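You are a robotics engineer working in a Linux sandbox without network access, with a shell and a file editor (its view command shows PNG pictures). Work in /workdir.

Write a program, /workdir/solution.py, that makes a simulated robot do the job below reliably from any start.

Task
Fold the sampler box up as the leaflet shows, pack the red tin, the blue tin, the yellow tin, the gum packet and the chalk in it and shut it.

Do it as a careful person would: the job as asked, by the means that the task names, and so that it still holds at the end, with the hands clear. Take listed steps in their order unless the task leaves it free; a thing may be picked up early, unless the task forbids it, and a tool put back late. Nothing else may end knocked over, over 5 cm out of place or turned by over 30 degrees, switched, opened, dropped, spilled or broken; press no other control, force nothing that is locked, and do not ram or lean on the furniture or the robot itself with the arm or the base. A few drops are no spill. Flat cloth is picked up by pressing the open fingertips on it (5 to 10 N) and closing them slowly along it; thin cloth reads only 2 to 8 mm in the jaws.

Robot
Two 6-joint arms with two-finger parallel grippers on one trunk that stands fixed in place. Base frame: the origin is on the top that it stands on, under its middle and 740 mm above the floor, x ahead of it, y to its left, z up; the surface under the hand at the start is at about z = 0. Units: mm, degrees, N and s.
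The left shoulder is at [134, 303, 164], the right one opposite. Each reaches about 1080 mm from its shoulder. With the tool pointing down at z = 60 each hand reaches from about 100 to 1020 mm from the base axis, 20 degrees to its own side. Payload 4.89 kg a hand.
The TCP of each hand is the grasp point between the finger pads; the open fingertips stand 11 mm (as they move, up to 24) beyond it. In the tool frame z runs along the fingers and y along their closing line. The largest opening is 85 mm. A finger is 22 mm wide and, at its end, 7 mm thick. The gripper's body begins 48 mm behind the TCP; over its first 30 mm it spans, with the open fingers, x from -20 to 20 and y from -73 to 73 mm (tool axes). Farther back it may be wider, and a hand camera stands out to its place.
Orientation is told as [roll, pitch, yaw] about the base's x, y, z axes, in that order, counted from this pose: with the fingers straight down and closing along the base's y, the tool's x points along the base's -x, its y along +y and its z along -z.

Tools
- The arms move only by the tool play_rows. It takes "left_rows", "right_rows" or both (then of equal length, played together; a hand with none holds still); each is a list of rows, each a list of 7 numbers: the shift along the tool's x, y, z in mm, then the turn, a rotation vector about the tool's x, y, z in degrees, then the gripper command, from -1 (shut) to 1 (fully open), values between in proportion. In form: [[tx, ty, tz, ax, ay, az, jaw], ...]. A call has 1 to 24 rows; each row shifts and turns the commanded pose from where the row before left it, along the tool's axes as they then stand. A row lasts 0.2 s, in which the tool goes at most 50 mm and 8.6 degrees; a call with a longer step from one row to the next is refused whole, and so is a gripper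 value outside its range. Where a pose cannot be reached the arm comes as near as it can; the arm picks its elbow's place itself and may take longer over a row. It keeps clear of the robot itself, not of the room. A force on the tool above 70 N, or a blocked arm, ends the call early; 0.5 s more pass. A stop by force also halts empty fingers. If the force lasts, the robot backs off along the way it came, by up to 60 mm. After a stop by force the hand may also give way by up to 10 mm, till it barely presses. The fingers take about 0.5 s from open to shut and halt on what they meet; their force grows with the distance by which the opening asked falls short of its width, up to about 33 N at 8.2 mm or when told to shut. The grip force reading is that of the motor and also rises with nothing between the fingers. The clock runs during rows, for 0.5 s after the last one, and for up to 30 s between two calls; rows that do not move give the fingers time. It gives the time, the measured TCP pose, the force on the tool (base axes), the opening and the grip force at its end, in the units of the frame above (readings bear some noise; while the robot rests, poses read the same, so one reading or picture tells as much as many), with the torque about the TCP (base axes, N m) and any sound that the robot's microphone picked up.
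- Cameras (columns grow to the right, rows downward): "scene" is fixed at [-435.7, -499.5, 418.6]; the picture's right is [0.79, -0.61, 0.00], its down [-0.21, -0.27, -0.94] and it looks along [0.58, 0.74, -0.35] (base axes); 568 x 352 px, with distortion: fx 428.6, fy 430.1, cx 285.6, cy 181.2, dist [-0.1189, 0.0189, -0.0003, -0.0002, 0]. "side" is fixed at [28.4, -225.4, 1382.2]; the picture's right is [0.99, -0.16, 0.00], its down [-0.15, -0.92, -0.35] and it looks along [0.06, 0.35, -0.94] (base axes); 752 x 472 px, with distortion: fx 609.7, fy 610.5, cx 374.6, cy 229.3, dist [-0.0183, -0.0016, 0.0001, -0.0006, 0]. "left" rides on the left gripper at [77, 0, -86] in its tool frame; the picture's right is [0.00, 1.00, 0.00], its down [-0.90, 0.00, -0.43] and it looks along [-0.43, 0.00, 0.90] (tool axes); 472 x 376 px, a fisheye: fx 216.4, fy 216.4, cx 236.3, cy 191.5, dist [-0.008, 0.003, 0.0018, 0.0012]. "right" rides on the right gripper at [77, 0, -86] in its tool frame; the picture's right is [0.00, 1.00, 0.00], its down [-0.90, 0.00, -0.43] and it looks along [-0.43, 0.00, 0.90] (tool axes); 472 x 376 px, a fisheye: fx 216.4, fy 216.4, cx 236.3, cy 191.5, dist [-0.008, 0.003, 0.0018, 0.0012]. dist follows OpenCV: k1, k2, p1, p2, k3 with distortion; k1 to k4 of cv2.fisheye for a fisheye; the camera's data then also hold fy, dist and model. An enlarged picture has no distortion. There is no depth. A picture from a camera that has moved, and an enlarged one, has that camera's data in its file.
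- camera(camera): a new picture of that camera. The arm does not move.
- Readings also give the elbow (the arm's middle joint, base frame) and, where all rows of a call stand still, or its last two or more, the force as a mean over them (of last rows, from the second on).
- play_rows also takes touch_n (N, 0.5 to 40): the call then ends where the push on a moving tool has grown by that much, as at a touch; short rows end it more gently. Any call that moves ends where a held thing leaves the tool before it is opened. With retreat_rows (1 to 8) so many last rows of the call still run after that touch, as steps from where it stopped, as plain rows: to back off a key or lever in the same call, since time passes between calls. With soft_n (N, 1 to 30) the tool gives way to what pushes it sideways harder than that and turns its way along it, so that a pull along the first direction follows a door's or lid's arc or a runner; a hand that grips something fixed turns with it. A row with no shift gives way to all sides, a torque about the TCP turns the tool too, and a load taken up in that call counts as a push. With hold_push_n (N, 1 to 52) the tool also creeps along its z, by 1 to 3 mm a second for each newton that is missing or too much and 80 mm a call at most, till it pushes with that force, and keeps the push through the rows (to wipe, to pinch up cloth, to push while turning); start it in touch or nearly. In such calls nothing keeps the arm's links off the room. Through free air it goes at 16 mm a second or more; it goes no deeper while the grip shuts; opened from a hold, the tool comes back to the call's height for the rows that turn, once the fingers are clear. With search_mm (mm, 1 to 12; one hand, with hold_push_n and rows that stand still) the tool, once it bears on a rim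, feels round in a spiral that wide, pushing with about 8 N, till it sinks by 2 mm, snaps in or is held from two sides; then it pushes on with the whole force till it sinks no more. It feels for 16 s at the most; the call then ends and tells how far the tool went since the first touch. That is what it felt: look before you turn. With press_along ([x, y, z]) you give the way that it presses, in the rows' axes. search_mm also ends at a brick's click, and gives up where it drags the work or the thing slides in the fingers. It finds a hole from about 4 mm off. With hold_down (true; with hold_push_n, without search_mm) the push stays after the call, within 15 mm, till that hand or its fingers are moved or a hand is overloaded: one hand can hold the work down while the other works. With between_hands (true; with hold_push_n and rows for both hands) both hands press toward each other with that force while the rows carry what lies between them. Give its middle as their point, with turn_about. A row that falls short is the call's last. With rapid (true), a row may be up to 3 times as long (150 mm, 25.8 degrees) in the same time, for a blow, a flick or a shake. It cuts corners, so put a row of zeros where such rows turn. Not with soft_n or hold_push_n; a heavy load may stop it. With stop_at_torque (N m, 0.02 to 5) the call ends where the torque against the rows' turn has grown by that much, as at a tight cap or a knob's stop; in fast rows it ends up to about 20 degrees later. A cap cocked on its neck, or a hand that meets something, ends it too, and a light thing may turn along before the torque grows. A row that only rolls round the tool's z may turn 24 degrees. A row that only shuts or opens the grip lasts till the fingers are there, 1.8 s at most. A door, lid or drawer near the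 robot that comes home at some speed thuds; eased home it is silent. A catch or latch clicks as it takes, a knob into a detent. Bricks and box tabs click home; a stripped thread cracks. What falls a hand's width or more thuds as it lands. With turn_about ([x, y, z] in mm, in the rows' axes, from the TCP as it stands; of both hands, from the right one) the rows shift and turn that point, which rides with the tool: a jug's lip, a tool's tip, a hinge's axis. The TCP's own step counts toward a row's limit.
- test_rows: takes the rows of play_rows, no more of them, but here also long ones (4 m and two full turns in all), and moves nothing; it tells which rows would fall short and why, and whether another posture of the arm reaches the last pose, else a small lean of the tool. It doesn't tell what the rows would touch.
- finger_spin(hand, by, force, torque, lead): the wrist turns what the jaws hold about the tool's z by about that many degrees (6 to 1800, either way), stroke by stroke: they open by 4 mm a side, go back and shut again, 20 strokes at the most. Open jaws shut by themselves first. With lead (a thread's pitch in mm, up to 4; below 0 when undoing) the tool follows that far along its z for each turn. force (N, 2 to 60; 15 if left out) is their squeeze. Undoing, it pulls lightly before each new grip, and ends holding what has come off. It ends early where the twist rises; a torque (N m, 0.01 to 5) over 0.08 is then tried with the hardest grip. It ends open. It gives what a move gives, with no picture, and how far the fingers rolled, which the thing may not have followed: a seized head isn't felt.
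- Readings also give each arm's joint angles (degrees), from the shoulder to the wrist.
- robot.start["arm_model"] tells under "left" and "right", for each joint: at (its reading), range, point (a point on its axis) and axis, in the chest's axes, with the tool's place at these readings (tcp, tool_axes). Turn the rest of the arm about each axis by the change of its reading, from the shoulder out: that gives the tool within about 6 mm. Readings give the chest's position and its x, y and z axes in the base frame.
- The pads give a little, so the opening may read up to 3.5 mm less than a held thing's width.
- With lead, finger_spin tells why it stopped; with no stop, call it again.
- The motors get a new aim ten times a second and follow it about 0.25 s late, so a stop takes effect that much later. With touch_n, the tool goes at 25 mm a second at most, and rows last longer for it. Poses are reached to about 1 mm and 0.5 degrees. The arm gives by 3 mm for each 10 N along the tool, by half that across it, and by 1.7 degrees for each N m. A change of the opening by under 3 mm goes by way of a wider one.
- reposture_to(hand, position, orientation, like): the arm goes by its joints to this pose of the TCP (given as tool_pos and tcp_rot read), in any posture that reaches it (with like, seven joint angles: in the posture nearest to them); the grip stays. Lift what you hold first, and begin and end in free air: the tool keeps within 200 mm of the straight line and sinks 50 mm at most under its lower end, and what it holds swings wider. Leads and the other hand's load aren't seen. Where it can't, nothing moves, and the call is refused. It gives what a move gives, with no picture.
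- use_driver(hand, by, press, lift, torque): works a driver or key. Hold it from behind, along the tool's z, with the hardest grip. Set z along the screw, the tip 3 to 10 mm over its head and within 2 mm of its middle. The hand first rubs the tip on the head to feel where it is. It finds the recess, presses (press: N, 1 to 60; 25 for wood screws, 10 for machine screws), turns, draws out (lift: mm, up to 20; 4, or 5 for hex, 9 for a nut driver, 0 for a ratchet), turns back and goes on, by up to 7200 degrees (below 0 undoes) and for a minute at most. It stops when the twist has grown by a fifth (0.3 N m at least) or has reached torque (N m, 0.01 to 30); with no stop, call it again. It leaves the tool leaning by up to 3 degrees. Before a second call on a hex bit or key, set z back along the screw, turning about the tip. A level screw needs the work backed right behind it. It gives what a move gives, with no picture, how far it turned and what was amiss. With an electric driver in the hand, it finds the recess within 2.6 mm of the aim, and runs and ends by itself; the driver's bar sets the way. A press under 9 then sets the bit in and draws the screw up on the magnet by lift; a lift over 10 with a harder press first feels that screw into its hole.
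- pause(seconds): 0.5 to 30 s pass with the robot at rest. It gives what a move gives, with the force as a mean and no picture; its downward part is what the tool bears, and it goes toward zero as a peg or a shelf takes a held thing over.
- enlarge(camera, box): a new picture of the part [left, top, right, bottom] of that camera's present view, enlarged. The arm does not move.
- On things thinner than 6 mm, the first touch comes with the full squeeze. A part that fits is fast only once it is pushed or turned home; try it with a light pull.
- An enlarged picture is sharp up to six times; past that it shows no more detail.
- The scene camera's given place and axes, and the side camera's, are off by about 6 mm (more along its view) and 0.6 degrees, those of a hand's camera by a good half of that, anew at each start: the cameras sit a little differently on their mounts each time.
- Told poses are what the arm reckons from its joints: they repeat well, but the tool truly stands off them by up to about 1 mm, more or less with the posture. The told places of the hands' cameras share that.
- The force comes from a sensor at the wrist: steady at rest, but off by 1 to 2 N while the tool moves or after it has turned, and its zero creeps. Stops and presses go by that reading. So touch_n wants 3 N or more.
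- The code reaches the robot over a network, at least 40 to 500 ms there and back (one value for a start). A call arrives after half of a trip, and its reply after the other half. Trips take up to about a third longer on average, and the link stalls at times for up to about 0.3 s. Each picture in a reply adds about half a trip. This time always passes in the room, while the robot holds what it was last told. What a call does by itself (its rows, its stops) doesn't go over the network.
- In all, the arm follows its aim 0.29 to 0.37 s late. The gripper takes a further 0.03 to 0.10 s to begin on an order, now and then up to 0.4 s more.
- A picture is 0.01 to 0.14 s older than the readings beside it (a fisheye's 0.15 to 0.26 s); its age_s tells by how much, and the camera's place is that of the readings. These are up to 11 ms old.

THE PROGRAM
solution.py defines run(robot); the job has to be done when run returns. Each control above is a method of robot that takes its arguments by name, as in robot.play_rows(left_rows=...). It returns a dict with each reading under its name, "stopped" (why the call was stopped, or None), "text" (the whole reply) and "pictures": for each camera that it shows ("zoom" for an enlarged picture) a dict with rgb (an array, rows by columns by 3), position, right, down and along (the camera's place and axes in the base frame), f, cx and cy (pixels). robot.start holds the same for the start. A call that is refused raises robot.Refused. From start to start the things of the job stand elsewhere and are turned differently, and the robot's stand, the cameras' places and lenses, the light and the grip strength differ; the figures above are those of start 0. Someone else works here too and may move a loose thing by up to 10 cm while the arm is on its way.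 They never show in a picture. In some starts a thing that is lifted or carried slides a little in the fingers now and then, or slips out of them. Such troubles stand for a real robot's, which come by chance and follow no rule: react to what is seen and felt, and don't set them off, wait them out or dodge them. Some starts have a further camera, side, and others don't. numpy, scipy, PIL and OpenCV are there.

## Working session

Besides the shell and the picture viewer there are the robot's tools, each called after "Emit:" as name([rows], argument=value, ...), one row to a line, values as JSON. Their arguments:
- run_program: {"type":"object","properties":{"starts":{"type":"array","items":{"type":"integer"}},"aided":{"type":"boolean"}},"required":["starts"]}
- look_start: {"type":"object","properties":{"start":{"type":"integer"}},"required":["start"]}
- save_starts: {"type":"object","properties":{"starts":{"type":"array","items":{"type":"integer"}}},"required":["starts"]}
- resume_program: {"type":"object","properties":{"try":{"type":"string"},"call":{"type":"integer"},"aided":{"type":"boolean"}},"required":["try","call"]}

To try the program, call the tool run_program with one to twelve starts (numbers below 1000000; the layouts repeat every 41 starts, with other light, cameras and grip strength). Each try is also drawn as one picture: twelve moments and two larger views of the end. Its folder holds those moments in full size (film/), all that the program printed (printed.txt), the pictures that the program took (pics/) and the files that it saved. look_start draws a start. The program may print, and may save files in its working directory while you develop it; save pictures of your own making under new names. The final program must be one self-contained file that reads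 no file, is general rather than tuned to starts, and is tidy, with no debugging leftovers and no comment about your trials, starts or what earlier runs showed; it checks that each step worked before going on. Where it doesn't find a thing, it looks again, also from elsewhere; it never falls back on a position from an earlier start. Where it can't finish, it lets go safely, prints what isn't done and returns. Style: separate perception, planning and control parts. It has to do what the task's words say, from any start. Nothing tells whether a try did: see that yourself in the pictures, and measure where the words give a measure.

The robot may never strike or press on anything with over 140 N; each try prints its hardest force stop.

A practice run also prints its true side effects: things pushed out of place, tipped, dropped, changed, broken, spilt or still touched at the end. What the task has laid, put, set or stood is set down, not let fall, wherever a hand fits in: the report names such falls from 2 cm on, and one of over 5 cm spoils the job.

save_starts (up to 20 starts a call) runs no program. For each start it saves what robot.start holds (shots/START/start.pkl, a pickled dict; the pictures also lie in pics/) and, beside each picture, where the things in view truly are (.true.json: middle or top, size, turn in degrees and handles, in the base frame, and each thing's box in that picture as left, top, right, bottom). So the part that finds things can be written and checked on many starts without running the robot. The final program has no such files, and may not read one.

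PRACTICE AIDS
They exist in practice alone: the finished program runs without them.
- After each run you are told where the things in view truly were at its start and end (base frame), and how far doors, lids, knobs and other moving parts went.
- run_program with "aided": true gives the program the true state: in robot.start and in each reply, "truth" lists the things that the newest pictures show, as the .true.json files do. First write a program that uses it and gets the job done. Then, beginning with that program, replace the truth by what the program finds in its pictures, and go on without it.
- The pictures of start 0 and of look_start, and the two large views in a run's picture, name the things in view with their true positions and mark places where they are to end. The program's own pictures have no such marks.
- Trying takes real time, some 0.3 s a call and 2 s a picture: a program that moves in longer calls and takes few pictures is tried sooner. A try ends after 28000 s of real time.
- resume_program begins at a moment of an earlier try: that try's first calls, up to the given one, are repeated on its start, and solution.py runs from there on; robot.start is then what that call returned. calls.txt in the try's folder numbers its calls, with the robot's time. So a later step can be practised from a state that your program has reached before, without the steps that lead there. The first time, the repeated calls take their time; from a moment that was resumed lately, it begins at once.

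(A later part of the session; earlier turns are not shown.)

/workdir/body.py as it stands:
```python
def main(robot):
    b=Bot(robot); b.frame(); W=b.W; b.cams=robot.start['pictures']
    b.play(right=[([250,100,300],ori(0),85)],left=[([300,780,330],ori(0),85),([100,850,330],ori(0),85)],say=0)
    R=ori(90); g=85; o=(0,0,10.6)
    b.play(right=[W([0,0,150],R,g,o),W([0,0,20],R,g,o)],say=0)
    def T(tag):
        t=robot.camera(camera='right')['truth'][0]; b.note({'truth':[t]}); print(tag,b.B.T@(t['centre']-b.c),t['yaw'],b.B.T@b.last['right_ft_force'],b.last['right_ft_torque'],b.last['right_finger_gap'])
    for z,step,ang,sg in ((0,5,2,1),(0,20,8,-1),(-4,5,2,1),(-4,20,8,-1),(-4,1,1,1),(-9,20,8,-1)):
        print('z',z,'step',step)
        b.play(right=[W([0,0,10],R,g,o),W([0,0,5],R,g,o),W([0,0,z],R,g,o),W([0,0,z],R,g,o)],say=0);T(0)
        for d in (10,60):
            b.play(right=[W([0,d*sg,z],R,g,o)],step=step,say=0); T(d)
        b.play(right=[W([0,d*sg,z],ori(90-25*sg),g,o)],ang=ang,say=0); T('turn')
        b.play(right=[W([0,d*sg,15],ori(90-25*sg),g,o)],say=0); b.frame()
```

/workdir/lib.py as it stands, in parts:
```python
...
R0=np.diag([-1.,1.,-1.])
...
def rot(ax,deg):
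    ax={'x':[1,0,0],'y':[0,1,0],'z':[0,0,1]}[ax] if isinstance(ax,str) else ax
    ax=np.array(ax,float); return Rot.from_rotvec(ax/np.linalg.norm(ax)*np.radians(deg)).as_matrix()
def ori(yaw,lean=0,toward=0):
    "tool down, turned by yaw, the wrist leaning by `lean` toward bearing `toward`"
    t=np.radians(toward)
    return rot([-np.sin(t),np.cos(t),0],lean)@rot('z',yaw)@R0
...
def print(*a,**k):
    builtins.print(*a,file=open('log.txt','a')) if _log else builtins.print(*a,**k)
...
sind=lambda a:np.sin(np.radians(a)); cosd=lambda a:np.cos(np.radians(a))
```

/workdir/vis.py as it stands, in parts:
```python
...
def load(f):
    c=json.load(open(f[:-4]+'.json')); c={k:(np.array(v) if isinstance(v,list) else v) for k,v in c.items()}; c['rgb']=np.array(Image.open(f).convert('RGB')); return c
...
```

```bash
cd /workdir && cat kin.py && cat dry.py && cat vis.py && cat mont.py && ls runs
```

```text
BASE={'left':np.array([60.,420,164]),'right':np.array([60.,-420,164])}
SG={'left':-1,'right':1}
LIM=np.array([[-170,170],[-95,112],[2,159],[-66,273],[-170,170],[-175,175]])
Z=np.array([0,0,1.])
def fk(h,q):
    s=SG[h]; q=np.radians(q); a=s*q[0]
    e=np.array([np.cos(a),np.sin(a),0]); n=np.cross(Z,e); m=s*n
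    d=lambda t: e*np.sin(t)+Z*np.cos(t)
    O=BASE[h]; S=O+138*m; E=O+7*m+425*d(q[1]); W1=E+392*d(q[1]+q[2]); W2=W1+127*m
    t=q[1]+q[2]-q[3]+np.pi/2; a5=d(t); W3=W2+100*a5
    z=m*np.cos(q[4])+d(t+np.pi/2)*np.sin(q[4])
    x0=-a5; y0=np.cross(z,x0); x=x0*np.cos(s*q[5])+y0*np.sin(s*q[5])
    R=np.c_[x,np.cross(z,x),z]
    return dict(O=O,S=S,E=E,W1=W1,W2=W2,W3=W3,m=m,d2=d(q[1]),d3=d(q[1]+q[2]),a5=a5,R=R,p=W3+242*z)
def ik(h,p,R,sh=1,wr=1):
    s=SG[h]; z=R[:,2]; W3=np.array(p)-242*z-BASE[h]; r=np.hypot(*W3[:2])
    if r<134: return None
    k=np.arcsin(134/r); a=np.arctan2(W3[1],W3[0])-s*(k if sh>0 else np.pi-k)
    e=np.array([np.cos(a),np.sin(a),0]); m=s*np.cross(Z,e)
    q5=wr*np.arccos(np.clip(z@m,-1,1)); t=np.arctan2(wr*z@e,wr*z[2])-np.pi/2
    a5=e*np.sin(t)+Z*np.cos(t); w=W3-100*a5; x,y=w@e,w[2]
    c=(x*x+y*y-425**2-392**2)/(2*425*392)
    if abs(c)>1: return None
    q3=np.arccos(c); q2=np.arctan2(x,y)-np.arctan2(392*np.sin(q3),425+392*c)
    q4=q2+q3+np.pi/2-t; q6=s*np.arctan2(R[:,0]@np.cross(z,-a5),-R[:,0]@a5)
    q=np.degrees([s*a,q2,q3,q4,q5,q6]); q=(q+180)%360-180; q[3]=(q[3]+77)%360-77
    return q
def caps(h,q,gap=0):
    k=fk(h,q); O,S,E,W1,W2,W3,m,R,p=[k[x] for x in('O','S','E','W1','W2','W3','m','R','p')]; z=R[:,2]
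    T=lambda *v:p+R@np.array(v,float); g=gap/2
    return {'base':(O-130*Z,O+20*Z,85),'sh':(S-100*m,S+20*m,85),'up':(S,S+400*k['d2'],80),'el':(E+20*m,E+140*m,55),'fore':(E+10*k['d3'],W1,38),
     'w1':(W1-20*m,W1+120*m,40),'w2':(W2-20*k['a5'],W3,40),'w3':(W3-20*z,T(0,0,-100),40),
     'kn':(T(0,-48-g*.15,-66),T(0,48+g*.15,-66),18),'f1':(T(0,g+14,-24),T(0,g+3,12),13),'f2':(T(0,-g-14,-24),T(0,-g-3,12),13),'cam':(T(40,0,-115),T(82,0,-98),20)}
def segd(a,b,c,d):
    u=b-a;v=d-c;w=a-c;A=u@u;B=u@v;C=v@v;D=u@w;E=v@w;n=A*C-B*B
    s=np.clip((B*E-C*D)/n,0,1) if n>1e-6 else 0
    t=np.clip((B*s+E)/C,0,1); s=np.clip((B*t-D)/A,0,1)
    return np.linalg.norm(w+s*u-t*v)
def capd(A,B): return segd(A[0],A[1],B[0],B[1])-A[2]-B[2]
def mind(CA,CB,ka=None,kb=None):
    return min((round(capd(CA[a],CB[b])),a,b) for a in(ka or CA) for b in(kb or CB))
HAND=('w2','w3','kn','f1','f2','cam')
def selfd(C): return min(mind(C,C,('base','sh','up'),HAND+('w1',)),mind(C,C,('fore',),HAND[2:]))

MAST={'foot':(np.array([0,0,0.]),np.array([0,0,40.]),52),'plate':(np.array([-75,0,85.]),np.array([35,0,85.]),25),'pole':(np.array([0,0,90.]),np.array([-220,0,1000.]),21)}
import sys
src=open('solution.py').read(); exec(src)
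OUT={}
class Mock:
    Refused=Exception
    def __init__(s,n):
        import glob
        s.start=pickle.load(open(f'shots/{n}/start.pkl','rb')); s.start['truth']=sum((json.load(open(f))['things'] for f in glob.glob(f'shots/{n}/pics/*.true.json')),[])
        s.d=dict(s.start); s.n=0
    def play_rows(s,**kw):
        d=s.d; worst={}; s.n+=1
        for i in range(len(kw.get('left_rows') or kw.get('right_rows'))):
            C={}
            for h in HANDS:
                p=np.array(d[h+'_tool_pos']);R=rpy2R(d[h+'_tcp_rot'])
                if h+'_rows' in kw:
                    r=kw[h+'_rows'][i]; p=p+R@r[:3]; R=R@Rot.from_rotvec(r[3:6],degrees=True).as_matrix(); d[h+'_finger_gap']=(r[6]+1)*42.5
                d[h+'_tool_pos']=p; d[h+'_tcp_rot']=R2rpy(R); q=ik(h,p,R)
                if q is None: worst[h+'ik']=(-99,i); q=np.delete(d[h+'_joint angles'],2)
                d[h+'_joint angles']=np.insert(q,2,0); C[h]=caps(h,q,d[h+'_finger_gap'])
                m=np.minimum(q-LIM[:,0],LIM[:,1]-q)
                for k,v in((h+'lim',(round(m.min())+3,int(m.argmin()))),(h+'self',selfd(C[h])),(h+'mast',mind(C[h],MAST))): worst[k]=min(worst.get(k,v),v)
            v=mind(C['left'],C['right']); worst['both']=min(worst.get('both',v),v)
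        w={k:v for k,v in worst.items() if v[0]<5}
        ln=[fr.lineno-NL for fr in __import__('traceback').extract_stack() if fr.name=='main'][0]
        for k,v in w.items(): OUT.setdefault(k,{})[ln]=min(OUT.get(k,{}).get(ln,v),v)
        d['text']=''; return dict(d)
    def __getattr__(s,k): return lambda **kw: dict(s.d)
NL=src.count('\n')-open('body.py').read().count('\n')
print=lambda *a,**k:None
main(Mock(int(sys.argv[1])))
for k,v in OUT.items(): builtins.print(k,min(v.values()),{l:x[0] for l,x in v.items()})
import numpy as np, cv2, json
from PIL import Image
def load(f):
    c=json.load(open(f[:-4]+'.json')); c={k:(np.array(v) if isinstance(v,list) else v) for k,v in c.items()}; c['rgb']=np.array(Image.open(f).convert('RGB')); return c
def project(c,P):
    d=np.asarray(P,float)-c['position']; x=d@c['right']; y=d@c['down']; z=d@c['along']; m=c.get('model')
    if m=='fisheye':
        r=np.hypot(x,y)+1e-9; t=np.arctan2(r,z); k=c['dist']; s=t*(1+k[0]*t**2+k[1]*t**4+k[2]*t**6+k[3]*t**8)/r; x,y=x*s,y*s
    else:
        z=np.maximum(z,1e-3); x,y=x/z,y/z
        if m=='radial':
            k=c['dist']; r=x*x+y*y; s=1+k[0]*r+k[1]*r*r+k[4]*r**3
            x,y=x*s+2*k[2]*x*y+k[3]*(r+2*x*x),y*s+k[2]*(r+2*y*y)+2*k[3]*x*y
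    return np.stack([c['cx']+c['f']*x,c['cy']+c.get('fy',c['f'])*y],-1)
def rect(c,o,eu,ev,ur,vr,k,grid=10):
    u=np.arange(ur[0],ur[1],1/k);v=np.arange(vr[0],vr[1],1/k);U,V=np.meshgrid(u,v)
    m=project(c,np.array(o)+U[...,None]*np.array(eu)+V[...,None]*np.array(ev)).astype(np.float32)
    im=cv2.remap(c['rgb'],m[...,0],m[...,1],cv2.INTER_LINEAR)
    if grid:
        g=im.copy()
        for a in range(-1000,1000,grid):
            col=(255,0,0) if a%(5*grid)==0 else (255,255,255)
            x=int(round((a-ur[0])*k));y=int(round((a-vr[0])*k))
            cv2.line(g,(x,0),(x,9999),col,1);cv2.line(g,(0,y),(9999,y),col,1)
        im=cv2.addWeighted(im,.75,g,.25,0)
        for a in range(-1000,1000,5*grid):
            cv2.putText(im,str(a),(int((a-ur[0])*k),12),0,.4,(255,255,0));cv2.putText(im,str(a),(0,int((a-vr[0])*k)),0,.4,(255,255,0))
    return im
import sys
from PIL import Image, ImageDraw
out=sys.argv[1]; nc=int(sys.argv[2]); w=int(sys.argv[3]); fs=sys.argv[4:]
ims=[Image.open(f).convert('RGB') for f in fs]
ims=[m.resize((w,int(m.height*w/m.width)),Image.LANCZOS) for m in ims]
h=max(m.height for m in ims); nr=(len(ims)+nc-1)//nc
W=Image.new('RGB',(w*nc,h*nr))
for i,m in enumerate(ims):
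    ImageDraw.Draw(m).text((3,3),fs[i].split('/')[-1][:-4],fill=(255,255,0))
    W.paste(m,((i%nc)*w,(i//nc)*h))
W.save(out)
003_start4
004_start0
005_start0
006_start0
007_start0
008_start0
009_start0
010_start0
011_start0
012_start0
013_start0
014_start0
015_start0
016_start0
```

View /workdir/start0/pics/000_side.png

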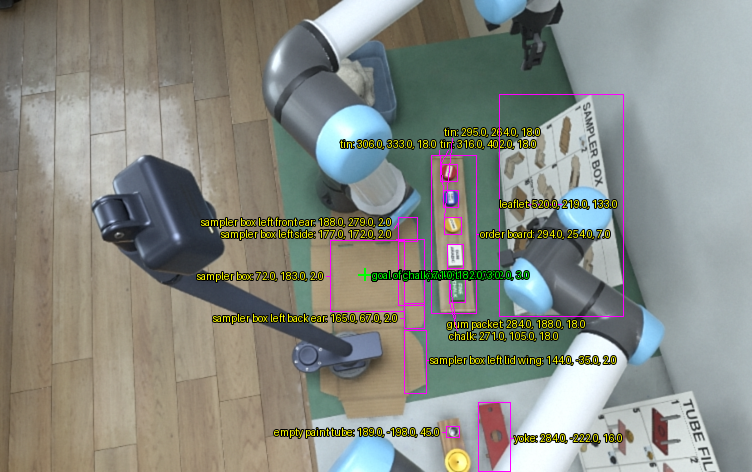

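```bash
cd /workdir && ls pics runs/003_start4 runs/003_start4/pics runs/004_start0/pics; python3 -c "
import json
d=json.load(open('shots/0/pics/000_side.true.json'))
for k,v in d.items():
    if k!='things': print(k,v)
for t in d['things']: print(t)
"; cat summ.py
```

```text
pics:

runs/003_start4:
calls.txt
film
film.png
pics
printed.txt
solution.py

runs/003_start4/pics:
000_left.json
000_left.png
000_right.json
000_right.png
000_scene.json
000_scene.png
000_side.json
000_side.png
002_zoom.json
002_zoom.png
003_zoom.json
003_zoom.png
004_zoom.json
004_zoom.png
005_zoom.json
005_zoom.png
006_zoom.json
006_zoom.png
007_zoom.json
007_zoom.png
008_scene.json
008_scene.png

runs/004_start0/pics:
000_left.json
000_left.png
000_right.json
000_right.png
000_scene.json
000_scene.png
000_side.json
000_side.png
006_right.json
006_right.png
007_side.json
007_side.png
021_side.json
021_side.png
023_side.json
023_side.png
time_s 0.0
{'name': 'sampler box', 'centre': [72.0, 183.0, 2.0], 'size': [163.0, 163.0, 3.0], 'yaw': 174.0, 'tilt': 0, 'foot_top_z': [0.0, 3.0], 'box': [330, 240, 404, 311]}
{'name': 'tin', 'centre': [316.0, 402.0, 18.0], 'size': [39.0, 39.0, 18.0], 'yaw': -114.0, 'tilt': 0, 'foot_top_z': [9.0, 27.0], 'box': [440, 164, 457, 181]}
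{'name': 'sampler box inside', 'top': [71.0, 182.0, 3.0], 'size': [136.0, 126.0], 'yaw': 174.0}
{'name': 'tin', 'centre': [306.0, 333.0, 18.0], 'size': [39.0, 39.0, 18.0], 'yaw': -99.0, 'tilt': 0, 'foot_top_z': [9.0, 27.0], 'box': [443, 190, 458, 207]}
{'name': 'tin', 'centre': [295.0, 264.0, 18.0], 'size': [39.0, 39.0, 18.0], 'yaw': -84.0, 'tilt': 0, 'foot_top_z': [9.0, 27.0], 'box': [444, 217, 461, 234]}
{'name': 'gum packet', 'centre': [284.0, 188.0, 18.0], 'size': [52.0, 32.0, 18.0], 'yaw': -99.0, 'tilt': 0, 'foot_top_z': [9.0, 27.0], 'box': [447, 244, 463, 268]}
{'name': 'chalk', 'centre': [271.0, 105.0, 18.0], 'size': [52.0, 32.0, 18.0], 'yaw': -99.0, 'tilt': 0, 'foot_top_z': [9.0, 27.0], 'box': [449, 278, 465, 302]}
{'name': 'leaflet', 'centre': [520.0, 219.0, 133.0], 'size': [420.0, 193.0, 265.0], 'yaw': -99.0, 'tilt': 0, 'foot_top_z': [0.0, 265.0], 'box': [499, 94, 623, 316]}
{'name': 'order board', 'centre': [294.0, 254.0, 7.0], 'size': [400.0, 80.0, 14.0], 'yaw': -99.0, 'tilt': 0, 'foot_top_z': [0.0, 14.0], 'box': [431, 155, 476, 313]}
{'name': 'sampler box left back ear', 'centre': [165.0, 67.0, 2.0], 'handles': [[153.0, 48.0, 2.0]], 'moves': 'turns', 'axis': [-0.99, 0.11, 0.0], 'pivot': [169.0, 94.0, 2.0], 'now': 0.0, 'shut_open': [90.0, 0.0], 'box': [404, 303, 424, 328]}
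{'name': 'sampler box left side', 'centre': [177.0, 172.0, 2.0], 'moves': 'turns', 'axis': [-0.11, -0.99, 0.0], 'pivot': [153.0, 174.0, 2.0], 'now': 0.0, 'shut_open': [90.0, 0.0], 'box': [398, 239, 424, 305]}
{'name': 'sampler box left lid wing', 'centre': [144.0, -35.0, 2.0], 'handles': [[156.0, -48.0, 2.0]], 'moves': 'turns', 'axis': [-0.11, -0.99, 0.0], 'pivot': [126.0, -30.0, 2.0], 'now': 0.0, 'shut_open': [90.0, 0.0], 'box': [404, 330, 426, 393]}
{'name': 'tube socket', 'centre': [359.0, -230.0, 21.0], 'size': [32.0, 32.0, 42.0], 'yaw': -90.0, 'tilt': 0, 'foot_top_z': [0.0, 42.0]}
{'name': 'yoke', 'centre': [284.0, -222.0, 16.0], 'size': [136.0, 48.0, 8.0], 'yaw': -90.0, 'tilt': 0, 'foot_top_z': [12.0, 20.0], 'box': [478, 402, 510, 471]}
{'name': 'empty paint tube', 'centre': [189.0, -198.0, 45.0], 'size': [20.0, 20.0, 82.0], 'yaw': -90.0, 'tilt': 0, 'foot_top_z': [4.0, 86.0], 'box': [446, 426, 459, 437]}
{'name': 'sampler box left front ear', 'centre': [188.0, 279.0, 2.0], 'handles': [[181.0, 302.0, 2.0]], 'moves': 'turns', 'axis': [0.99, -0.11, 0.0], 'pivot': [186.0, 250.0, 2.0], 'now': -0.0, 'shut_open': [90.0, 0.0], 'box': [398, 217, 417, 241]}
import json,pickle,glob,numpy as np
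for s in range(40):
    d=pickle.load(open(f'shots/{s}/start.pkl','rb'))
    T={}
    for f in glob.glob(f'shots/{s}/pics/*.true.json'):
        for t in json.load(open(f))['things']:
            T[(t['name'],tuple(t.get('centre',t.get('top'))))]=t
    print('---',s,list(d['pictures']),d['left_tool_pos'],d['right_tool_pos'],d['left_tcp_rot'],d['right_tcp_rot'],d['chest position'],d['arm_model']['left']['point'][0],d['arm_model']['right']['point'][0])
    for k,t in T.items():
        if t['name'] in('sampler box','order board','leaflet','sampler box inside'): print('   ',t['name'],k[1],t['size'],t['yaw'],end='')
    print()
    print('    ',sorted(set(k[0] for k in T)-{'sampler box','order board','leaflet','sampler box inside','tin','chalk','gum packet'}))
```

View /workdir/blank.png

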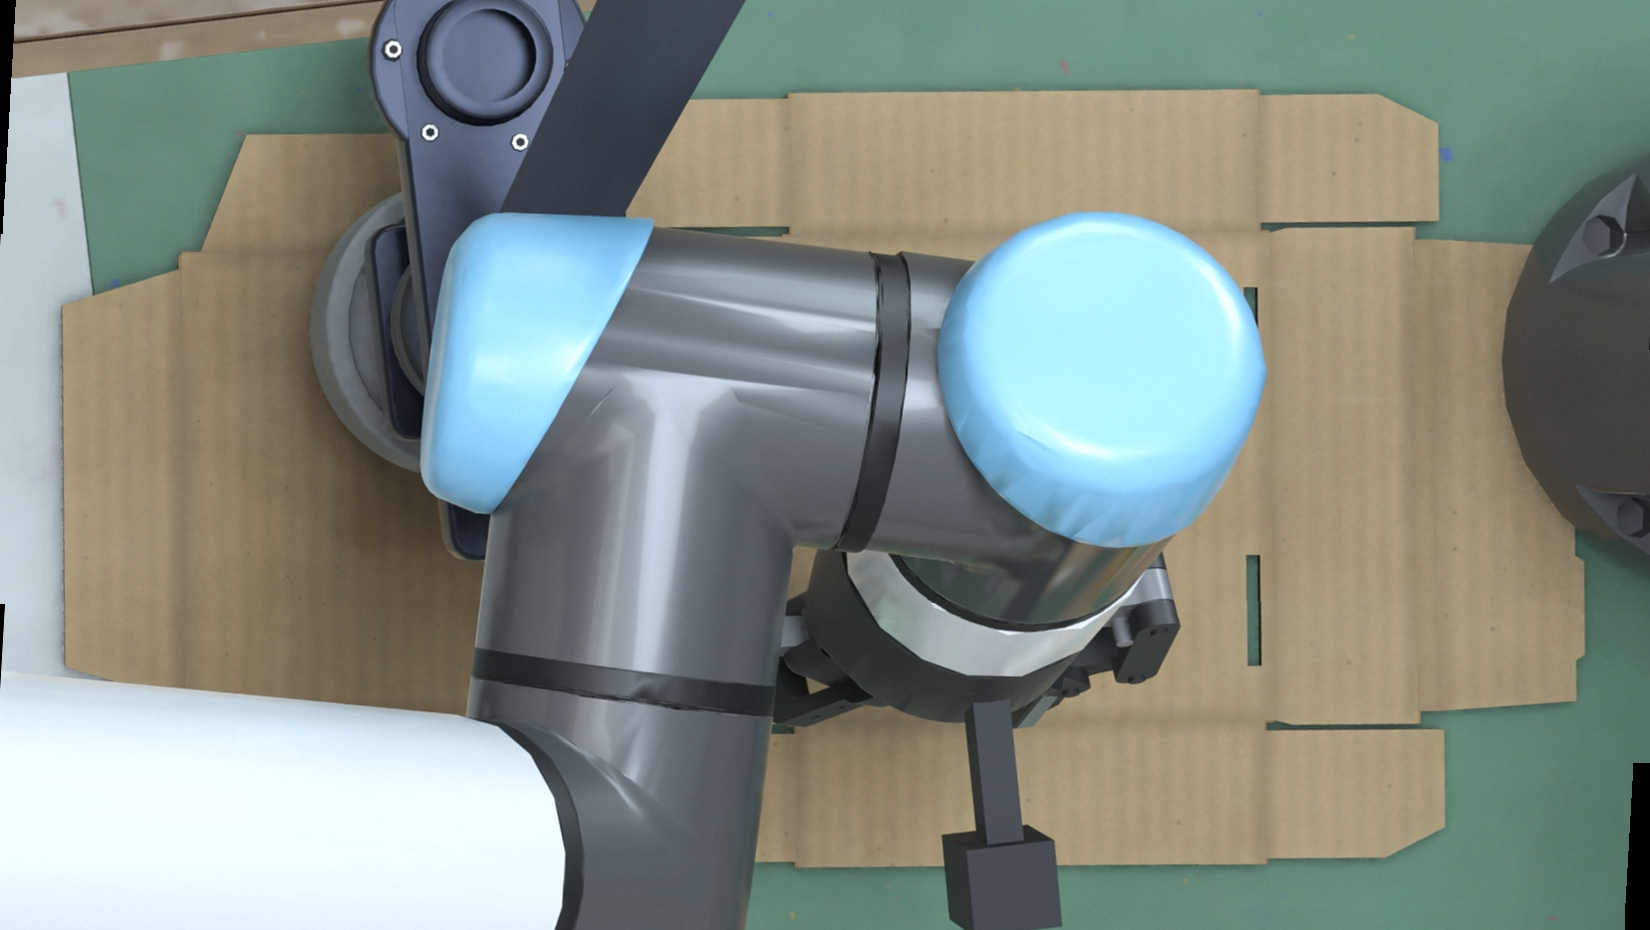

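```bash
cd /workdir && python3 mont.py m.png 3 500 runs/003_start4/pics/00[2-7]_zoom.png
```

```text
(no output)
```

View /workdir/m.png

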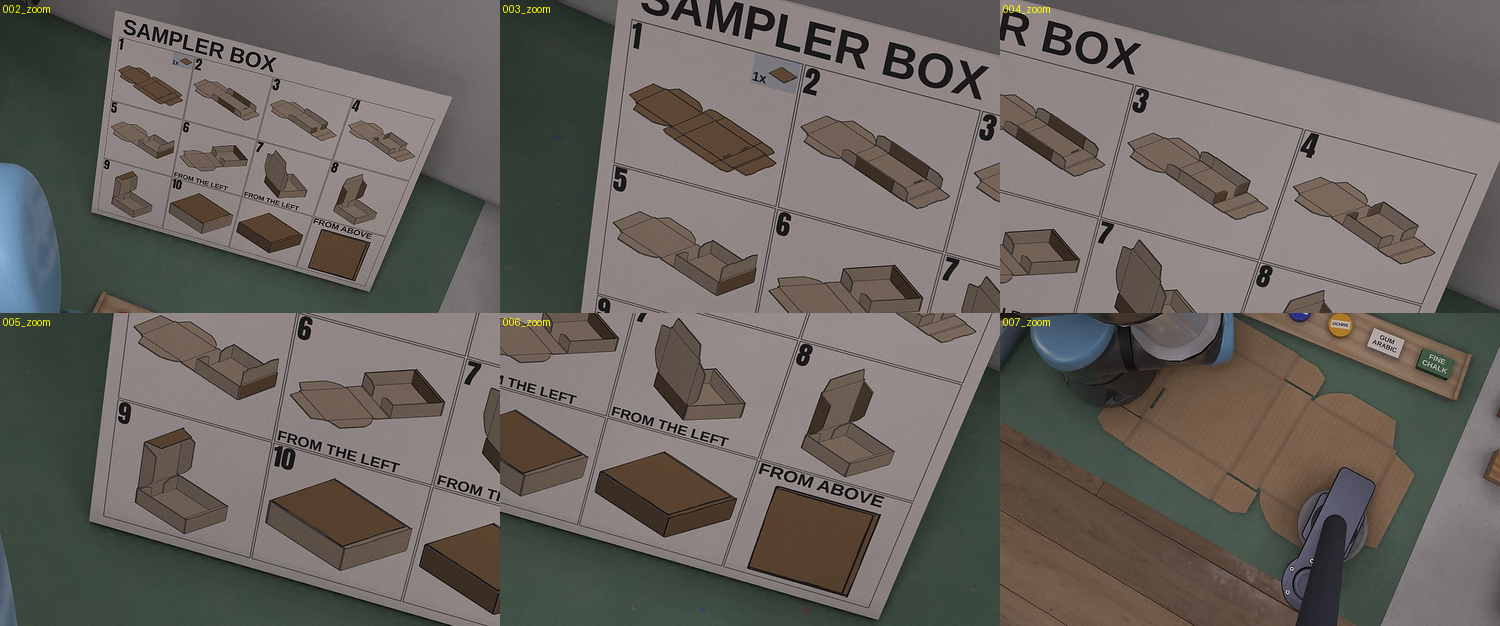

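```bash
cd /workdir && for r in 012 013 014; do echo "== $r"; sed -n '/^def main/,$p' runs/${r}_start0/solution.py | cut -c1-220; done | head -90; tail -30 runs/013_start0/log.txt | cut -c1-200
```

```text
== 012
def main(robot):
    b=Bot(robot); b.frame(); W=b.W; b.cams=robot.start['pictures']
    Rl=ori(0,35,180); L=lambda u,v,z:W([u,v,z],Rl,0,(11,0,23.3))
    b.play(right=[([330,-100,300],ori(0),85)],left=[([400,450,300],ori(0),0),([300,250,200],ori(0),0),([60,140,150],ori(0),0),L(30,0,100),L(30,0,15)],say=0)
    b.play(left=[L(30,0,-6)],step=4)
    v=0; R=ori(180,0,0); o=(-11,0,23.3)
    P=lambda u,z:W([u,v,z],R,0,o)
    def E(a):
        pre=np.interp(a,[0,30,55],[3.2,2.7,0]); dz=np.interp(a,[0,30,60],[1,1,6])
        return P(81.3+47.7*cosd(a)+1.5*sind(a)-pre,1.5+47.7*sind(a)-dz)
    b.play(right=[([300,100,200],ori(90),0),P(136,60),P(136,8),P(133,1.5)]); 
    def F(tag):
        r=robot.pause(seconds=1); t=b.r.camera(camera='right')['truth']+b.r.camera(camera='left')['truth']
        print(tag,b.B.T@r['right_ft_force'],b.B.T@(np.array(r['right_tool_pos'])-b.p['right']),[x['now'] for x in t if x['name'].endswith('left side')][:1],t[0]['centre'],t[0]['tilt'])
    F('free')
    for a in (0,5,10,15,20,25,30,35,40,45,50,60):
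        b.play(right=[E(a)],step=3,say=0); F(a)
    b.play(right=[P(118,20)],step=3,say=0);b.play(right=[P(126,5)],step=3,say=0); F('released')
    for u in (100,82.8,65,50):
        b.play(right=[P(126,5),P(118,20),P(100,34)],step=5,say=0)
        if u<70: R=ori(180,10,0)
        b.play(right=[P(u,36)],step=5,say=0); F(u)
        b.play(right=[P(126,30)],step=5,say=0); F('released')
    robot.pause(seconds=10); F('10 s'); robot.pause(seconds=30); F('40 s')
    b.play(right=[P(50,36)],step=5,say=0); F('50');robot.pause(seconds=30); F('held 30 s'); b.play(right=[P(133,36)],step=5,say=0); F('released')
== 013
def main(robot):
    b=Bot(robot); b.frame(); W=b.W; b.cams=robot.start['pictures']
    Rl=ori(35,30,215); L=lambda u,v,z:W([u,v,z],Rl,0,(11,0,23.3))
    b.play(right=[([330,-100,300],ori(0),85)],left=[([400,450,300],ori(0),0),([300,250,200],ori(0),0),([60,140,150],ori(0),0),L(30,0,100),L(30,0,15)],say=0)
    b.play(left=[L(30,0,-6)],step=4)
    v=0; R=ori(180,0,0); o=(-11,0,23.3)
    P=lambda u,z:W([u,v,z],R,0,o)
    def E(a):
        pre=np.interp(a,[0,30,55],[3.2,2.7,0]); dz=np.interp(a,[0,30,60],[1,1,6])
        return P(81.3+47.7*cosd(a)+1.5*sind(a)-pre,1.5+47.7*sind(a)-dz)
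    b.play(right=[([300,100,200],ori(90),0),P(136,60),P(136,8),P(133,1.5)]); 
    def F(tag):
        r=robot.pause(seconds=1); t=b.r.camera(camera='right')['truth']+b.r.camera(camera='left')['truth']
        print(tag,b.B.T@r['right_ft_force'],b.B.T@(np.array(r['right_tool_pos'])-b.p['right']),[x['now'] for x in t if x['name'].endswith('left side')][:1],t[0]['centre'],t[0]['tilt'])
    F('free')
    for a in (0,5,10,15,20,25,30,35,40,45,50,60):
        b.play(right=[E(a)],step=3,say=0); F(a)
    b.play(right=[P(118,20)],step=3,say=0);b.play(right=[P(126,5)],step=3,say=0); F('released')
    for u in (100,82.8,65,50):
        b.play(right=[P(126,5),P(118,20),P(100,34)],step=5,say=0)
        if u<70: R=ori(180,10,0)
        b.play(right=[P(u,36)],step=5,say=0); F(u)
        b.play(right=[P(126,30)],step=5,say=0); F('released')
    robot.pause(seconds=10); F('10 s'); robot.pause(seconds=30); F('40 s')
    b.play(right=[P(50,36)],step=5,say=0); F('50');robot.pause(seconds=30); F('held 30 s'); b.play(right=[P(133,36)],step=5,say=0); F('released')
== 014
def main(robot):
    b=Bot(robot); b.frame(); W=b.W; b.cams=robot.start['pictures']
    Rl=ori(35,30,215); L=lambda u,v,z:W([u,v,z],Rl,0,(11,0,23.3))
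    b.play(right=[([330,-100,300],ori(0),85)],left=[([400,450,300],ori(0),0),([300,250,200],ori(0),0),([60,140,150],ori(0),0),L(30,0,100),L(30,0,15)],say=0)
    b.play(left=[L(30,0,-6)],step=4)
    v=0; R=ori(180,0,0); o=(-11,0,23.3)
    P=lambda u,z:W([u,v,z],R,0,o)
    def E(a):
        r=47.7-np.interp(a,[0,20,55],[4,7,8]); w=np.interp(a,[0,60],[2.5,1])
        return P(81.3+r*cosd(a)+w*sind(a),1.5+r*sind(a)-w*cosd(a))
    b.play(right=[([300,100,200],ori(90),0),P(136,60),P(136,8),P(133,1.5)]); 
    def F(tag):
        r=robot.pause(seconds=1); t=b.r.camera(camera='right')['truth']+b.r.camera(camera='left')['truth']
        print(tag,b.B.T@r['right_ft_force'],b.B.T@(np.array(r['right_tool_pos'])-b.p['right']),[x['now'] for x in t if x['name'].endswith('left side')][:1],t[0]['centre'],t[0]['tilt'])
    F('free');b.play(right=[P(131,-.5)])
    for a in (0,10,15,20,25,30,35,40,45,50,60,70,80):
        b.play(right=[E(a)],step=3,say=0); F(a)
    b.play(right=[P(135,40)],step=3,say=0);b.play(right=[P(133,5)],step=3,say=0); F('released')
    for u in (100,82.8,65,50):
        b.play(right=[P(126,5),P(118,20),P(100,34)],step=5,say=0)
        if u<70: R=ori(180,10,0)
        b.play(right=[P(u,36)],step=5,say=0); F(u)
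        b.play(right=[P(126,30)],step=5,say=0); F('released')
    robot.pause(seconds=10); F('10 s'); robot.pause(seconds=30); F('40 s')
    b.play(right=[P(50,36)],step=5,say=0); F('50');robot.pause(seconds=30); F('held 30 s'); b.play(right=[P(133,36)],step=5,say=0); F('released')
8 l tip [37.8  6.3  8.3] err [-0.   0.7  8.7] F [-3.2  6.7 34.5] gap 0.0 q [ 77  -3 152 139 119 108]
15 r tip [144.   -0.1   1.4] err [ 0.1 -0.1 -0.1] F [-0.9 -4.1  1.2] gap 0.0 q [  62   29  104  133   90 -112]
free [-1.1 -4.   1.3] [ 0.1 -0.1  0. ] [0.1] [72.0, 183.0, 2.0] 0
0 [ 8.3 -4.6  2.8] [3.1 0.  1.3] [0.1] [72.0, 183.0, 2.0] 0
5 [ 5.4 -4.8  0.3] [ 2.7 -0.2  0.4] [4.1] [71.0, 183.0, 1.0] 0
10 [ 6.1 -6.7 -0.3] [ 2.2 -0.2  0.1] [8.7] [71.0, 183.0, 1.0] 0
15 [ 5.4 -5.4 -1.1] [2.2 0.2 0.1] [12.2] [71.0, 183.0, 1.0] 0
20 [-1.3 -4.4  0.7] [ 0.4 -0.3  0.7] [0.1] [71.0, 183.0, 2.0] 0
25 [-1.9 -3.9  0.4] [ 0.1 -0.1  0.1] [0.1] [71.0, 183.0, 2.0] 0
30 [-0.9 -4.2  1.1] [-0.3 -0.1  0.5] [0.1] [71.0, 183.0, 2.0] 0
35 [-1.6 -4.1  1. ] [ 0.2 -0.5 -0.2] [0.1] [71.0, 183.0, 2.0] 0
40 [-1.4 -4.4  0.2] [-0.2 -0.4  0.2] [0.1] [71.0, 182.0, 2.0] 0
45 [-1.5 -4.1  1. ] [-0.2 -0.1  0.3] [0.1] [71.0, 182.0, 2.0] 0
50 [-1.4 -3.9  1.8] [-0.1  0.2  0.2] [0.1] [71.0, 182.0, 2.0] 0
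60 [-1.5 -4.1  1.2] [ 0.2  0.5 -0.1] [0.1] [71.0, 182.0, 2.0] 0
released [-1.4 -4.   1.4] [0.4 0.1 0.2] [0.1] [71.0, 182.0, 2.0] 0
100 [-1.2 -3.5  0.8] [ 0.4 -0.4 -0.2] [0.1] [71.0, 182.0, 2.0] 0
released [-1.5 -3.7  0.9] [-0.1 -0.1 -0.1] [0.1] [71.0, 182.0, 2.0] 0
82.8 [-1.6 -4.9  1.2] [ 1.7  0.2 -0.8] [0.1] [72.0, 182.0, 2.0] 0
released [-2.1 -3.9  1.2] [ 1.7 -0.2 -0.9] [0.1] [72.0, 182.0, 2.0] 0
65 [-0.9 -3.9  1.4] [ 2.3  0.2 -0.9] [0.1] [72.0, 182.0, 2.0] 0
released [-2.1 -4.1  1. ] [ 2.1  0.1 -1.1] [0.1] [72.0, 182.0, 2.0] 0
50 [-1.1 -4.1  1. ] [ 2.8 -0.1 -0.9] [0.1] [72.0, 182.0, 2.0] 0
released [-1.5 -3.9  0.6] [1.3 0.1 0.4] [0.1] [72.0, 182.0, 2.0] 0
10 s [-1.4 -3.8  1. ] [1.3 0.1 0.4] [0.1] [72.0, 182.0, 2.0] 0
40 s [-1.  -4.   0.5] [1.3 0.1 0.4] [0.1] [72.0, 182.0, 2.0] 0
50 [-1.2 -4.5  1. ] [ 2.  -0.3 -1.6] [0.1] [72.0, 182.0, 2.0] 0
held 30 s [-1.1 -4.2  1.4] [ 2.  -0.3 -1.6] [0.1] [72.0, 181.0, 2.0] 0
released [-0.9 -4.1  1.1] [ 2.1  0.3 -1.7] [0.1] [72.0, 181.0, 2.0] 0
```

```bash
cd /workdir && cat > summ2.py <<'E'
import json,pickle,glob,numpy as np
for s in range(40):
    d=pickle.load(open(f'shots/{s}/start.pkl','rb'))
    T={}
    for f in glob.glob(f'shots/{s}/pics/*.true.json'):
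        for t in json.load(open(f))['things']: T[t['name']]=t
    g=lambda n:(tuple(int(x) for x in T[n]['centre'][:2]),int((T[n]['yaw']+(0 if n!='sampler box' else 180)+180)%360-180)) if n in T else None
    print(s,g('sampler box'),g('order board'),g('leaflet'),np.round(d['chest position'],1),np.round(d['arm_model']['left']['point'][0]))
E
python3 summ2.py
```

```text
0 ((72, 183), -6) ((294, 254), -99) ((520, 219), -99) [ 0.00e+00 -1.00e-01  1.64e+02] [ 60. 420.   0.]
1 ((95, 220), 8) None ((489, 220), -95) [-2.000e-01 -1.000e-01  1.638e+02] [ 60. 420.   0.]
2 ((71, 277), -1) ((307, 243), 97) ((516, 181), -97) [  0.    0.2 163.8] [ 60. 420.   0.]
3 ((65, 239), -35) ((339, 74), 90) ((551, 263), -95) [-2.000e-01 -1.000e-01  1.642e+02] [ 60. 420.   0.]
4 ((83, 246), -4) ((277, 112), -85) ((537, 202), -80) [ -0.    0.  164.1] [ 60. 420.   0.]
5 ((97, 185), 6) ((310, 97), -88) ((548, 224), -91) [-0.000e+00 -1.000e-01  1.641e+02] [ 60. 420.   0.]
6 ((90, 243), 7) ((277, 180), 91) ((519, 209), -83) [ -0.   -0.  163.9] [ 60. 420.   0.]
7 ((146, 199), -6) ((347, 254), -95) ((601, 241), -97) [-1.000e-01 -1.000e-01  1.639e+02] [ 60. 420.   0.]
8 ((66, 191), -11) None ((547, 239), -99) [-1.00e-01  1.00e-01  1.64e+02] [ 60. 420.   0.]
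9 ((89, 221), 2) ((290, 237), -85) ((513, 253), -80) [-0.000e+00 -1.000e-01  1.639e+02] [ 60. 420.   0.]
10 ((88, 253), -5) ((278, 240), -100) ((548, 242), -82) [ 0.000e+00 -1.000e-01  1.641e+02] [ 60. 420.   0.]
11 ((130, 258), 8) ((352, 345), -99) ((601, 248), -87) [-2.000e-01 -1.000e-01  1.639e+02] [ 60. 420.   0.]
12 ((96, 249), 0) ((278, 201), 89) ((491, 274), -87) [-0.000e+00 -1.000e-01  1.641e+02] [ 60. 420.   0.]
13 ((95, 183), 2) ((284, 212), 87) ((534, 256), -103) [2.00e-01 1.00e-01 1.64e+02] [ 60. 420.   0.]
14 ((53, 256), 2) ((281, 170), 95) ((529, 224), -103) [ -0.2   0.  164. ] [ 60. 420.   0.]
15 ((82, 212), -8) ((267, 252), -91) ((535, 218), -102) [-1.00e-01 -0.00e+00  1.64e+02] [ 60. 420.   0.]
16 ((104, 255), -5) None ((558, 267), -87) [ 1.00e-01 -1.00e-01  1.64e+02] [ 60. 420.   0.]
17 ((74, 202), -9) ((290, 237), -101) ((520, 249), -79) [  0.2   0.2 164. ] [ 60. 420.   0.]
18 ((58, 196), 8) ((307, 291), -80) ((535, 250), -99) [0.00e+00 1.00e-01 1.64e+02] [ 60. 420.   0.]
19 ((55, 267), 1) ((277, 224), -100) ((473, 233), -88) [  0.   -0.  163.8] [ 60. 420.   0.]
20 ((70, 245), -25) ((314, 227), -96) ((525, 221), -83) [ -0.2  -0.2 164. ] [ 60. 420.   0.]
21 ((140, 183), -33) ((361, 245), 99) ((573, 229), -92) [-1.000e-01 -0.000e+00  1.639e+02] [ 60. 420.   0.]
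22 ((54, 263), -13) ((314, 232), -92) ((533, 239), -87) [1.00e-01 1.00e-01 1.64e+02] [ 60. 420.   0.]
23 ((88, 206), -6) ((277, 226), -84) ((503, 232), -93) [  0.   -0.  164.1] [ 60. 420.   0.]
24 ((77, 257), -12) ((279, 293), 90) ((478, 290), -83) [-0.000e+00  1.000e-01  1.639e+02] [ 60. 420.   0.]
25 ((84, 238), -2) ((279, 242), -95) ((504, 264), -93) [ 0.000e+00 -1.000e-01  1.642e+02] [ 60. 420.   0.]
26 ((57, 201), -27) None ((520, 229), -98) [-1.000e-01  2.000e-01  1.639e+02] [ 60. 420.   0.]
27 ((93, 216), -14) ((312, 258), -85) ((509, 213), -93) [-0.000e+00  1.000e-01  1.638e+02] [ 60. 420.   0.]
28 ((52, 188), 28) None ((490, 211), -92) [1.000e-01 1.000e-01 1.639e+02] [ 60. 420.   0.]
29 ((119, 235), -18) ((330, 272), -95) ((561, 248), -101) [  0.   -0.  163.9] [ 60. 420.   0.]
30 ((104, 264), -13) None ((564, 255), -94) [2.00e-01 1.00e-01 1.64e+02] [ 60. 420.   0.]
31 ((55, 252), 4) ((277, 266), -88) ((482, 200), -86) [ -0.    0.2 163.9] [ 60. 420.   0.]
32 ((79, 253), -13) ((286, 147), 78) ((530, 181), -83) [ -0.  -0. 164.] [ 60. 420.   0.]
33 ((62, 257), -18) ((288, 225), 95) ((533, 187), -95) [-0.00e+00 -1.00e-01  1.64e+02] [ 60. 420.   0.]
34 ((91, 249), -17) ((315, 266), -87) ((522, 229), -98) [ -0.   -0.  164.1] [ 60. 420.   0.]
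35 ((64, 254), -14) ((270, 123), 92) ((487, 270), -78) [-1.000e-01  1.000e-01  1.641e+02] [ 60. 420.   0.]
36 ((53, 226), 19) None ((524, 234), -85) [-1.000e-01  0.000e+00  1.641e+02] [ 60. 420.   0.]
37 ((19, 185), 6) ((255, 88), -100) ((489, 269), -101) [-1.00e-01 -1.00e-01  1.64e+02] [ 60. 420.   0.]
38 ((55, 200), -36) ((291, 297), 90) ((459, 269), -90) [  0.2   0.  163.9] [ 60. 420.   0.]
39 ((51, 222), -16) ((310, 326), -80) ((516, 190), -88) [-1.00e-01  2.00e-01  1.64e+02] [ 60. 420.   0.]
```

```bash
cd /workdir && cat > vk.py <<'E'
"""batched kinematics and clearance"""
import numpy as np
from lib import rot,ori,R0,sind,cosd,tipz
BASE={'left':np.array([60.,420,164]),'right':np.array([60.,-420,164])}
SG={'left':-1,'right':1}
LIM=np.array([[-170,170],[-95,112],[2,159],[-66,273],[-170,170],[-175,175]])
Z=np.array([0,0,1.])
NAMES=['base','sh','up','el','fore','w1','w2','w3','kn','f1','f2','cam']
RAD=np.array([85,85,80,55,38,40,40,40,18,13,13,20.])
dot=lambda a,b:(a*b).sum(-1)
def arm(h,p,R,gap=0):
    s=SG[h]; z=R[...,2]; O=BASE[h]; W3=p-242*z; w=W3-O; r=np.hypot(w[...,0],w[...,1])
    a=np.arctan2(w[...,1],w[...,0])-s*np.arcsin(np.clip(134/r,0,1))
    e=np.stack([np.cos(a),np.sin(a),0*a],-1); m=s*np.cross(Z,e)
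    d=lambda t:e*np.sin(t)[...,None]+Z*np.cos(t)[...,None]
    q5=np.arccos(np.clip(dot(z,m),-1,1)); t=np.arctan2(dot(z,e),z[...,2])-np.pi/2
    a5=d(t); w=w-100*a5; x,y=dot(w,e),w[...,2]
    c=np.clip((x*x+y*y-425**2-392**2)/(2*425*392),-1,1)
    q3=np.arccos(c); q2=np.arctan2(x,y)-np.arctan2(392*np.sin(q3),425+392*c)
    q6=s*np.arctan2(dot(R[...,0],np.cross(z,-a5)),-dot(R[...,0],a5))
    q=(np.degrees(np.stack([s*a,q2,q3,q2+q3+np.pi/2-t,q5,q6],-1))+180)%360-180; q[...,3]=(q[...,3]+77)%360-77
    S=O+138*m; E=O+7*m+425*d(q2); W2=W3-100*a5; W1=W2-127*m; g=gap/2
    T=lambda *v:p+R@np.array(v,float)
    C=[(O-130*Z+0*p,O+20*Z+0*p),(S-100*m,S+20*m),(S,S+400*d(q2)),(E+20*m,E+140*m),(E+10*d(q2+q3),W1),(W1-20*m,W1+120*m),(W2-20*a5,W3),(W3-20*z,T(0,0,-100)),
       (T(0,-48-g*.15,-66),T(0,48+g*.15,-66)),(T(0,g+14,-24),T(0,g+3,12)),(T(0,-g-14,-24),T(0,-g-3,12)),(T(40,0,-115),T(82,0,-98))]
    return q,np.stack([np.stack(c,-2) for c in C],-3)
def gaps(A,ra,B,rb):
    a=A[...,:,None,0,:];u=A[...,:,None,1,:]-a;c=B[...,None,:,0,:];v=B[...,None,:,1,:]-c;w=a-c
    uu,uv,vv,uw,vw=dot(u,u),dot(u,v),dot(v,v),dot(u,w),dot(v,w)
    s=np.clip((uv*vw-vv*uw)/(uu*vv-uv*uv+1e-6),0,1); t=np.clip((uv*s+vw)/vv,0,1); s=np.clip((uv*t-uw)/uu,0,1)
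    return np.linalg.norm(w+s[...,None]*u-t[...,None]*v,axis=-1)-ra[:,None]-rb
MAST=np.array([[[0,0,0],[0,0,40]],[[-85,0,85],[45,0,85]],[[0,0,90],[-220,0,1000]]],float); MR=np.array([52,27,21.])
def single(h,p,R,gap=0,detail=False):
    q,C=arm(h,p,R,gap)
    lim=np.minimum(q-LIM[:,0],LIM[:,1]-q)*np.array([3,3,7,3,3,2])
    d=dict(lim=lim.min(-1),sing=(np.minimum(q[...,4],180-q[...,4])-15)*3,
      self=np.minimum(gaps(C[...,:3,:,:],RAD[:3],C[...,5:,:,:],RAD[5:]).min((-1,-2)),gaps(C[...,4:5,:,:],RAD[4:5],C[...,8:,:,:],RAD[8:]).min((-1,-2))),
      mast=gaps(C,RAD,MAST,MR).min((-1,-2)),
      leaf=np.maximum(((345+.7*C[...,4:,:,2]-C[...,4:,:,0])*.82),C[...,4:,:,2]-265).min(-1).__sub__(RAD[4:]).min(-1),
      table=np.maximum(C[...,[5,6,7,8,11],:,2],-105-C[...,[5,6,7,8,11],:,0]).min(-1).__sub__(RAD[[5,6,7,8,11]]).min(-1))
    if detail: return {k:np.round(v).astype(int) for k,v in d.items()},np.round(q)
    return np.min(list(d.values()),0),C
def pair(A,B): return gaps(A,RAD,B,RAD).min((-1,-2))
def place(box,p,R):
    B=rot('z',box[2]); return np.array([box[0],box[1],0])+p@B.T,B@R
def tcp(tip,R,off=(0,0,23.3)): return np.array(tip,float)-R@np.array(off,float)
def best(box,hw,WP,WR,HP,HR,gap=0,nw=12,nh=150,seed=0):
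    "worker candidates WP (M,K,3), holder candidates HP (N,3)"
    hh='left' if hw=='right' else 'right'
    cw,CW=single(hw,*place(box,WP,WR),gap); cw=cw.min(1)
    ch,CH=single(hh,*place(box,HP,HR))
    top=min(cw.max(),ch.max(),40)
    if top<-5: return top,cw.argmax(),ch.argmax()
    rs=np.random.RandomState(seed); res=(-999,0,0)
    for th in (top,top-8,top-18,top-32):
        if res[0]>=th+4: break
        iw=rs.permutation(np.where(cw>=th)[0])[:nw]; ih=rs.permutation(np.where(ch>=th)[0])[:nh]
        for i in iw:
            d=np.minimum(np.minimum(pair(CW[i][:,None],CH[ih][None]).min(0),ch[ih]),cw[i]); j=d.argmax()
            if d[j]>res[0]: res=(d[j],i,ih[j])
    return res
E
cat > s1.py <<'E'
from vk import *
import itertools,sys
def holders(pts,leans=(0,15,30,40)):
    L=[(pt,yaw+tw,ln,tw) for pt in pts for ln in leans for tw in (range(0,360,20) if ln else range(0,180,20)) for yaw in (0,180)]
    R=np.array([ori(*l[1:]) for l in L]); return L,np.array([tcp([*l[0],6],r) for l,r in zip(L,R)]),R
def folders(h,beta,ts,w,gams=(0,),end=150):
    n=np.array([cosd(beta),sind(beta),0]); t=np.cross(Z,n); L=list(itertools.product(ts,gams,(180,0),(5,25))); P=[];RR=[]
    for tt,g,fl,le in L:
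        o=np.array([*h,1.5])+tt*t; off=(-11 if fl else 11,0,23.3)
        K=[(w+5,-2,0),(w-8,55,0),(w*.75,end,le)]
        R=[rot(n,g)@ori(beta+fl,l,beta) for r,a,l in K]; RR.append(R)
        P.append([tcp(o+r*cosd(a)*n+r*sind(a)*Z,Rk,off) for (r,a,l),Rk in zip(K,R)])
    return L,np.array(P),np.array(RR)
if __name__=='__main__':
  for name,hw,sg in (('A','right',1),('B','left',-1)):
    HL,HP,HR=holders([(sg*u,v) for u in (15,-15) for v in (-100,-60,0,60)])
    WL,WP,WR=folders((81.3*sg,0),90-90*sg,(-55,0,55),47.7)
    for yaw in (30,15,0,-20,-40,-60):
        out=[]
        for cx in (0,30,60,90):
            out.append(' '.join('%4d'%best((cx,cy,yaw),hw,WP,WR,HP,HR,nw=5,nh=80)[0] for cy in (150,175,200,225)))
        print(name,'%4d'%yaw,' | '.join(out),flush=True)
E
time python3 s1.py
```

```text
Traceback (most recent call last):
  File "/workdir/s1.py", line 21, in <module>
    out.append(' '.join('%4d'%best((cx,cy,yaw),hw,WP,WR,HP,HR,nw=5,nh=80)[0] for cy in (150,175,200,225)))
               ~~~~~~~~^^^^^^^^^^^^^^^^^^^^^^^^^^^^^^^^^^^^^^^^^^^^^^^^^^^^^^^^^^^^^^^^^^^^^^^^^^^^^^^^^^
  File "/workdir/s1.py", line 21, in <genexpr>
    out.append(' '.join('%4d'%best((cx,cy,yaw),hw,WP,WR,HP,HR,nw=5,nh=80)[0] for cy in (150,175,200,225)))
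                              ~~~~^^^^^^^^^^^^^^^^^^^^^^^^^^^^^^^^^^^^^^^
  File "/workdir/vk.py", line 50, in best
    cw,CW=single(hw,*place(box,WP,WR),gap); cw=cw.min(1)
          ~~~~~~^^^^^^^^^^^^^^^^^^^^^^^^^^
  File "/workdir/vk.py", line 40, in single
    table=np.maximum(C[...,[5,6,7,8,11],:,2],-105-C[...,[5,6,7,8,11],:,0]).min(-1).__sub__(RAD[[5,6,7,8,11]]).min(-1))
          ~~~~~~~~~~~~~~~~~~~~~~~~~~~~~~~~~~~~~~~~~~~~~~~~~~~~~~~~~~~~~~~~~~~~~~~~~~~~~~~~^^^^^^^^^^^^^^^^^^^
ValueError: operands could not be broadcast together with shapes (5,12,3) (5,) 

real	0m0.695s
user	0m0.660s
sys	0m0.095s
```

```bash
cd /workdir && sed -i 's/C\[\.\.\.,\[5,6,7,8,11\],:,2\]/C[...,2][...,[5,6,7,8,11],:]/; s/C\[\.\.\.,\[5,6,7,8,11\],:,0\]/C[...,0][...,[5,6,7,8,11],:]/' vk.py && time python3 s1.py
```

```text
A   30   52   56   56   42 |   55   44   42   56 |   48   41   49   51 |   55   40   32   32
A   15   41   47   49   46 |   53   42   43   40 |   50   48   39   37 |   50   43   33   38
A    0   47   45   51   53 |   51   43   44   42 |   36   36   51   40 |   36   38   47   40
A  -20   41   54   51   44 |   48   47   47   48 |   49   44   41   42 |   45   40   36   52
A  -40   49   59   65   65 |   49   48   59   56 |   47   49   49   58 |   50   43   50   53
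A  -60   -1   17   39   57 |   24   37   55   65 |   51   50   57   58 |   50   51   55   59
B   30   49   59   56   57 |   39   56   43   46 |   38   47   37   37 |   34   37   29   27
B   15   56   55   56   47 |   52   47   48   43 |   38   46   35   43 |   26   40   24   33
B    0   56   57   50   56 |   56   41   52   45 |   46   27   48   31 |   35   27   39   19
B  -20   52   56   48   33 |   43   48   31   15 |   42   33   16   -1 |   34   21    2  -16
B  -40   41   26   13    0 |   24    8   -7  -21 |    9   -8  -24  -38 |   -4  -22  -38  -49
B  -60   -3  -17  -29  -38 |  -21  -34  -45  -51 |  -35  -47  -52  -50 |  -44  -52  -54 -124
real	0m6.307s
user	0m5.765s
sys	0m0.736s
```

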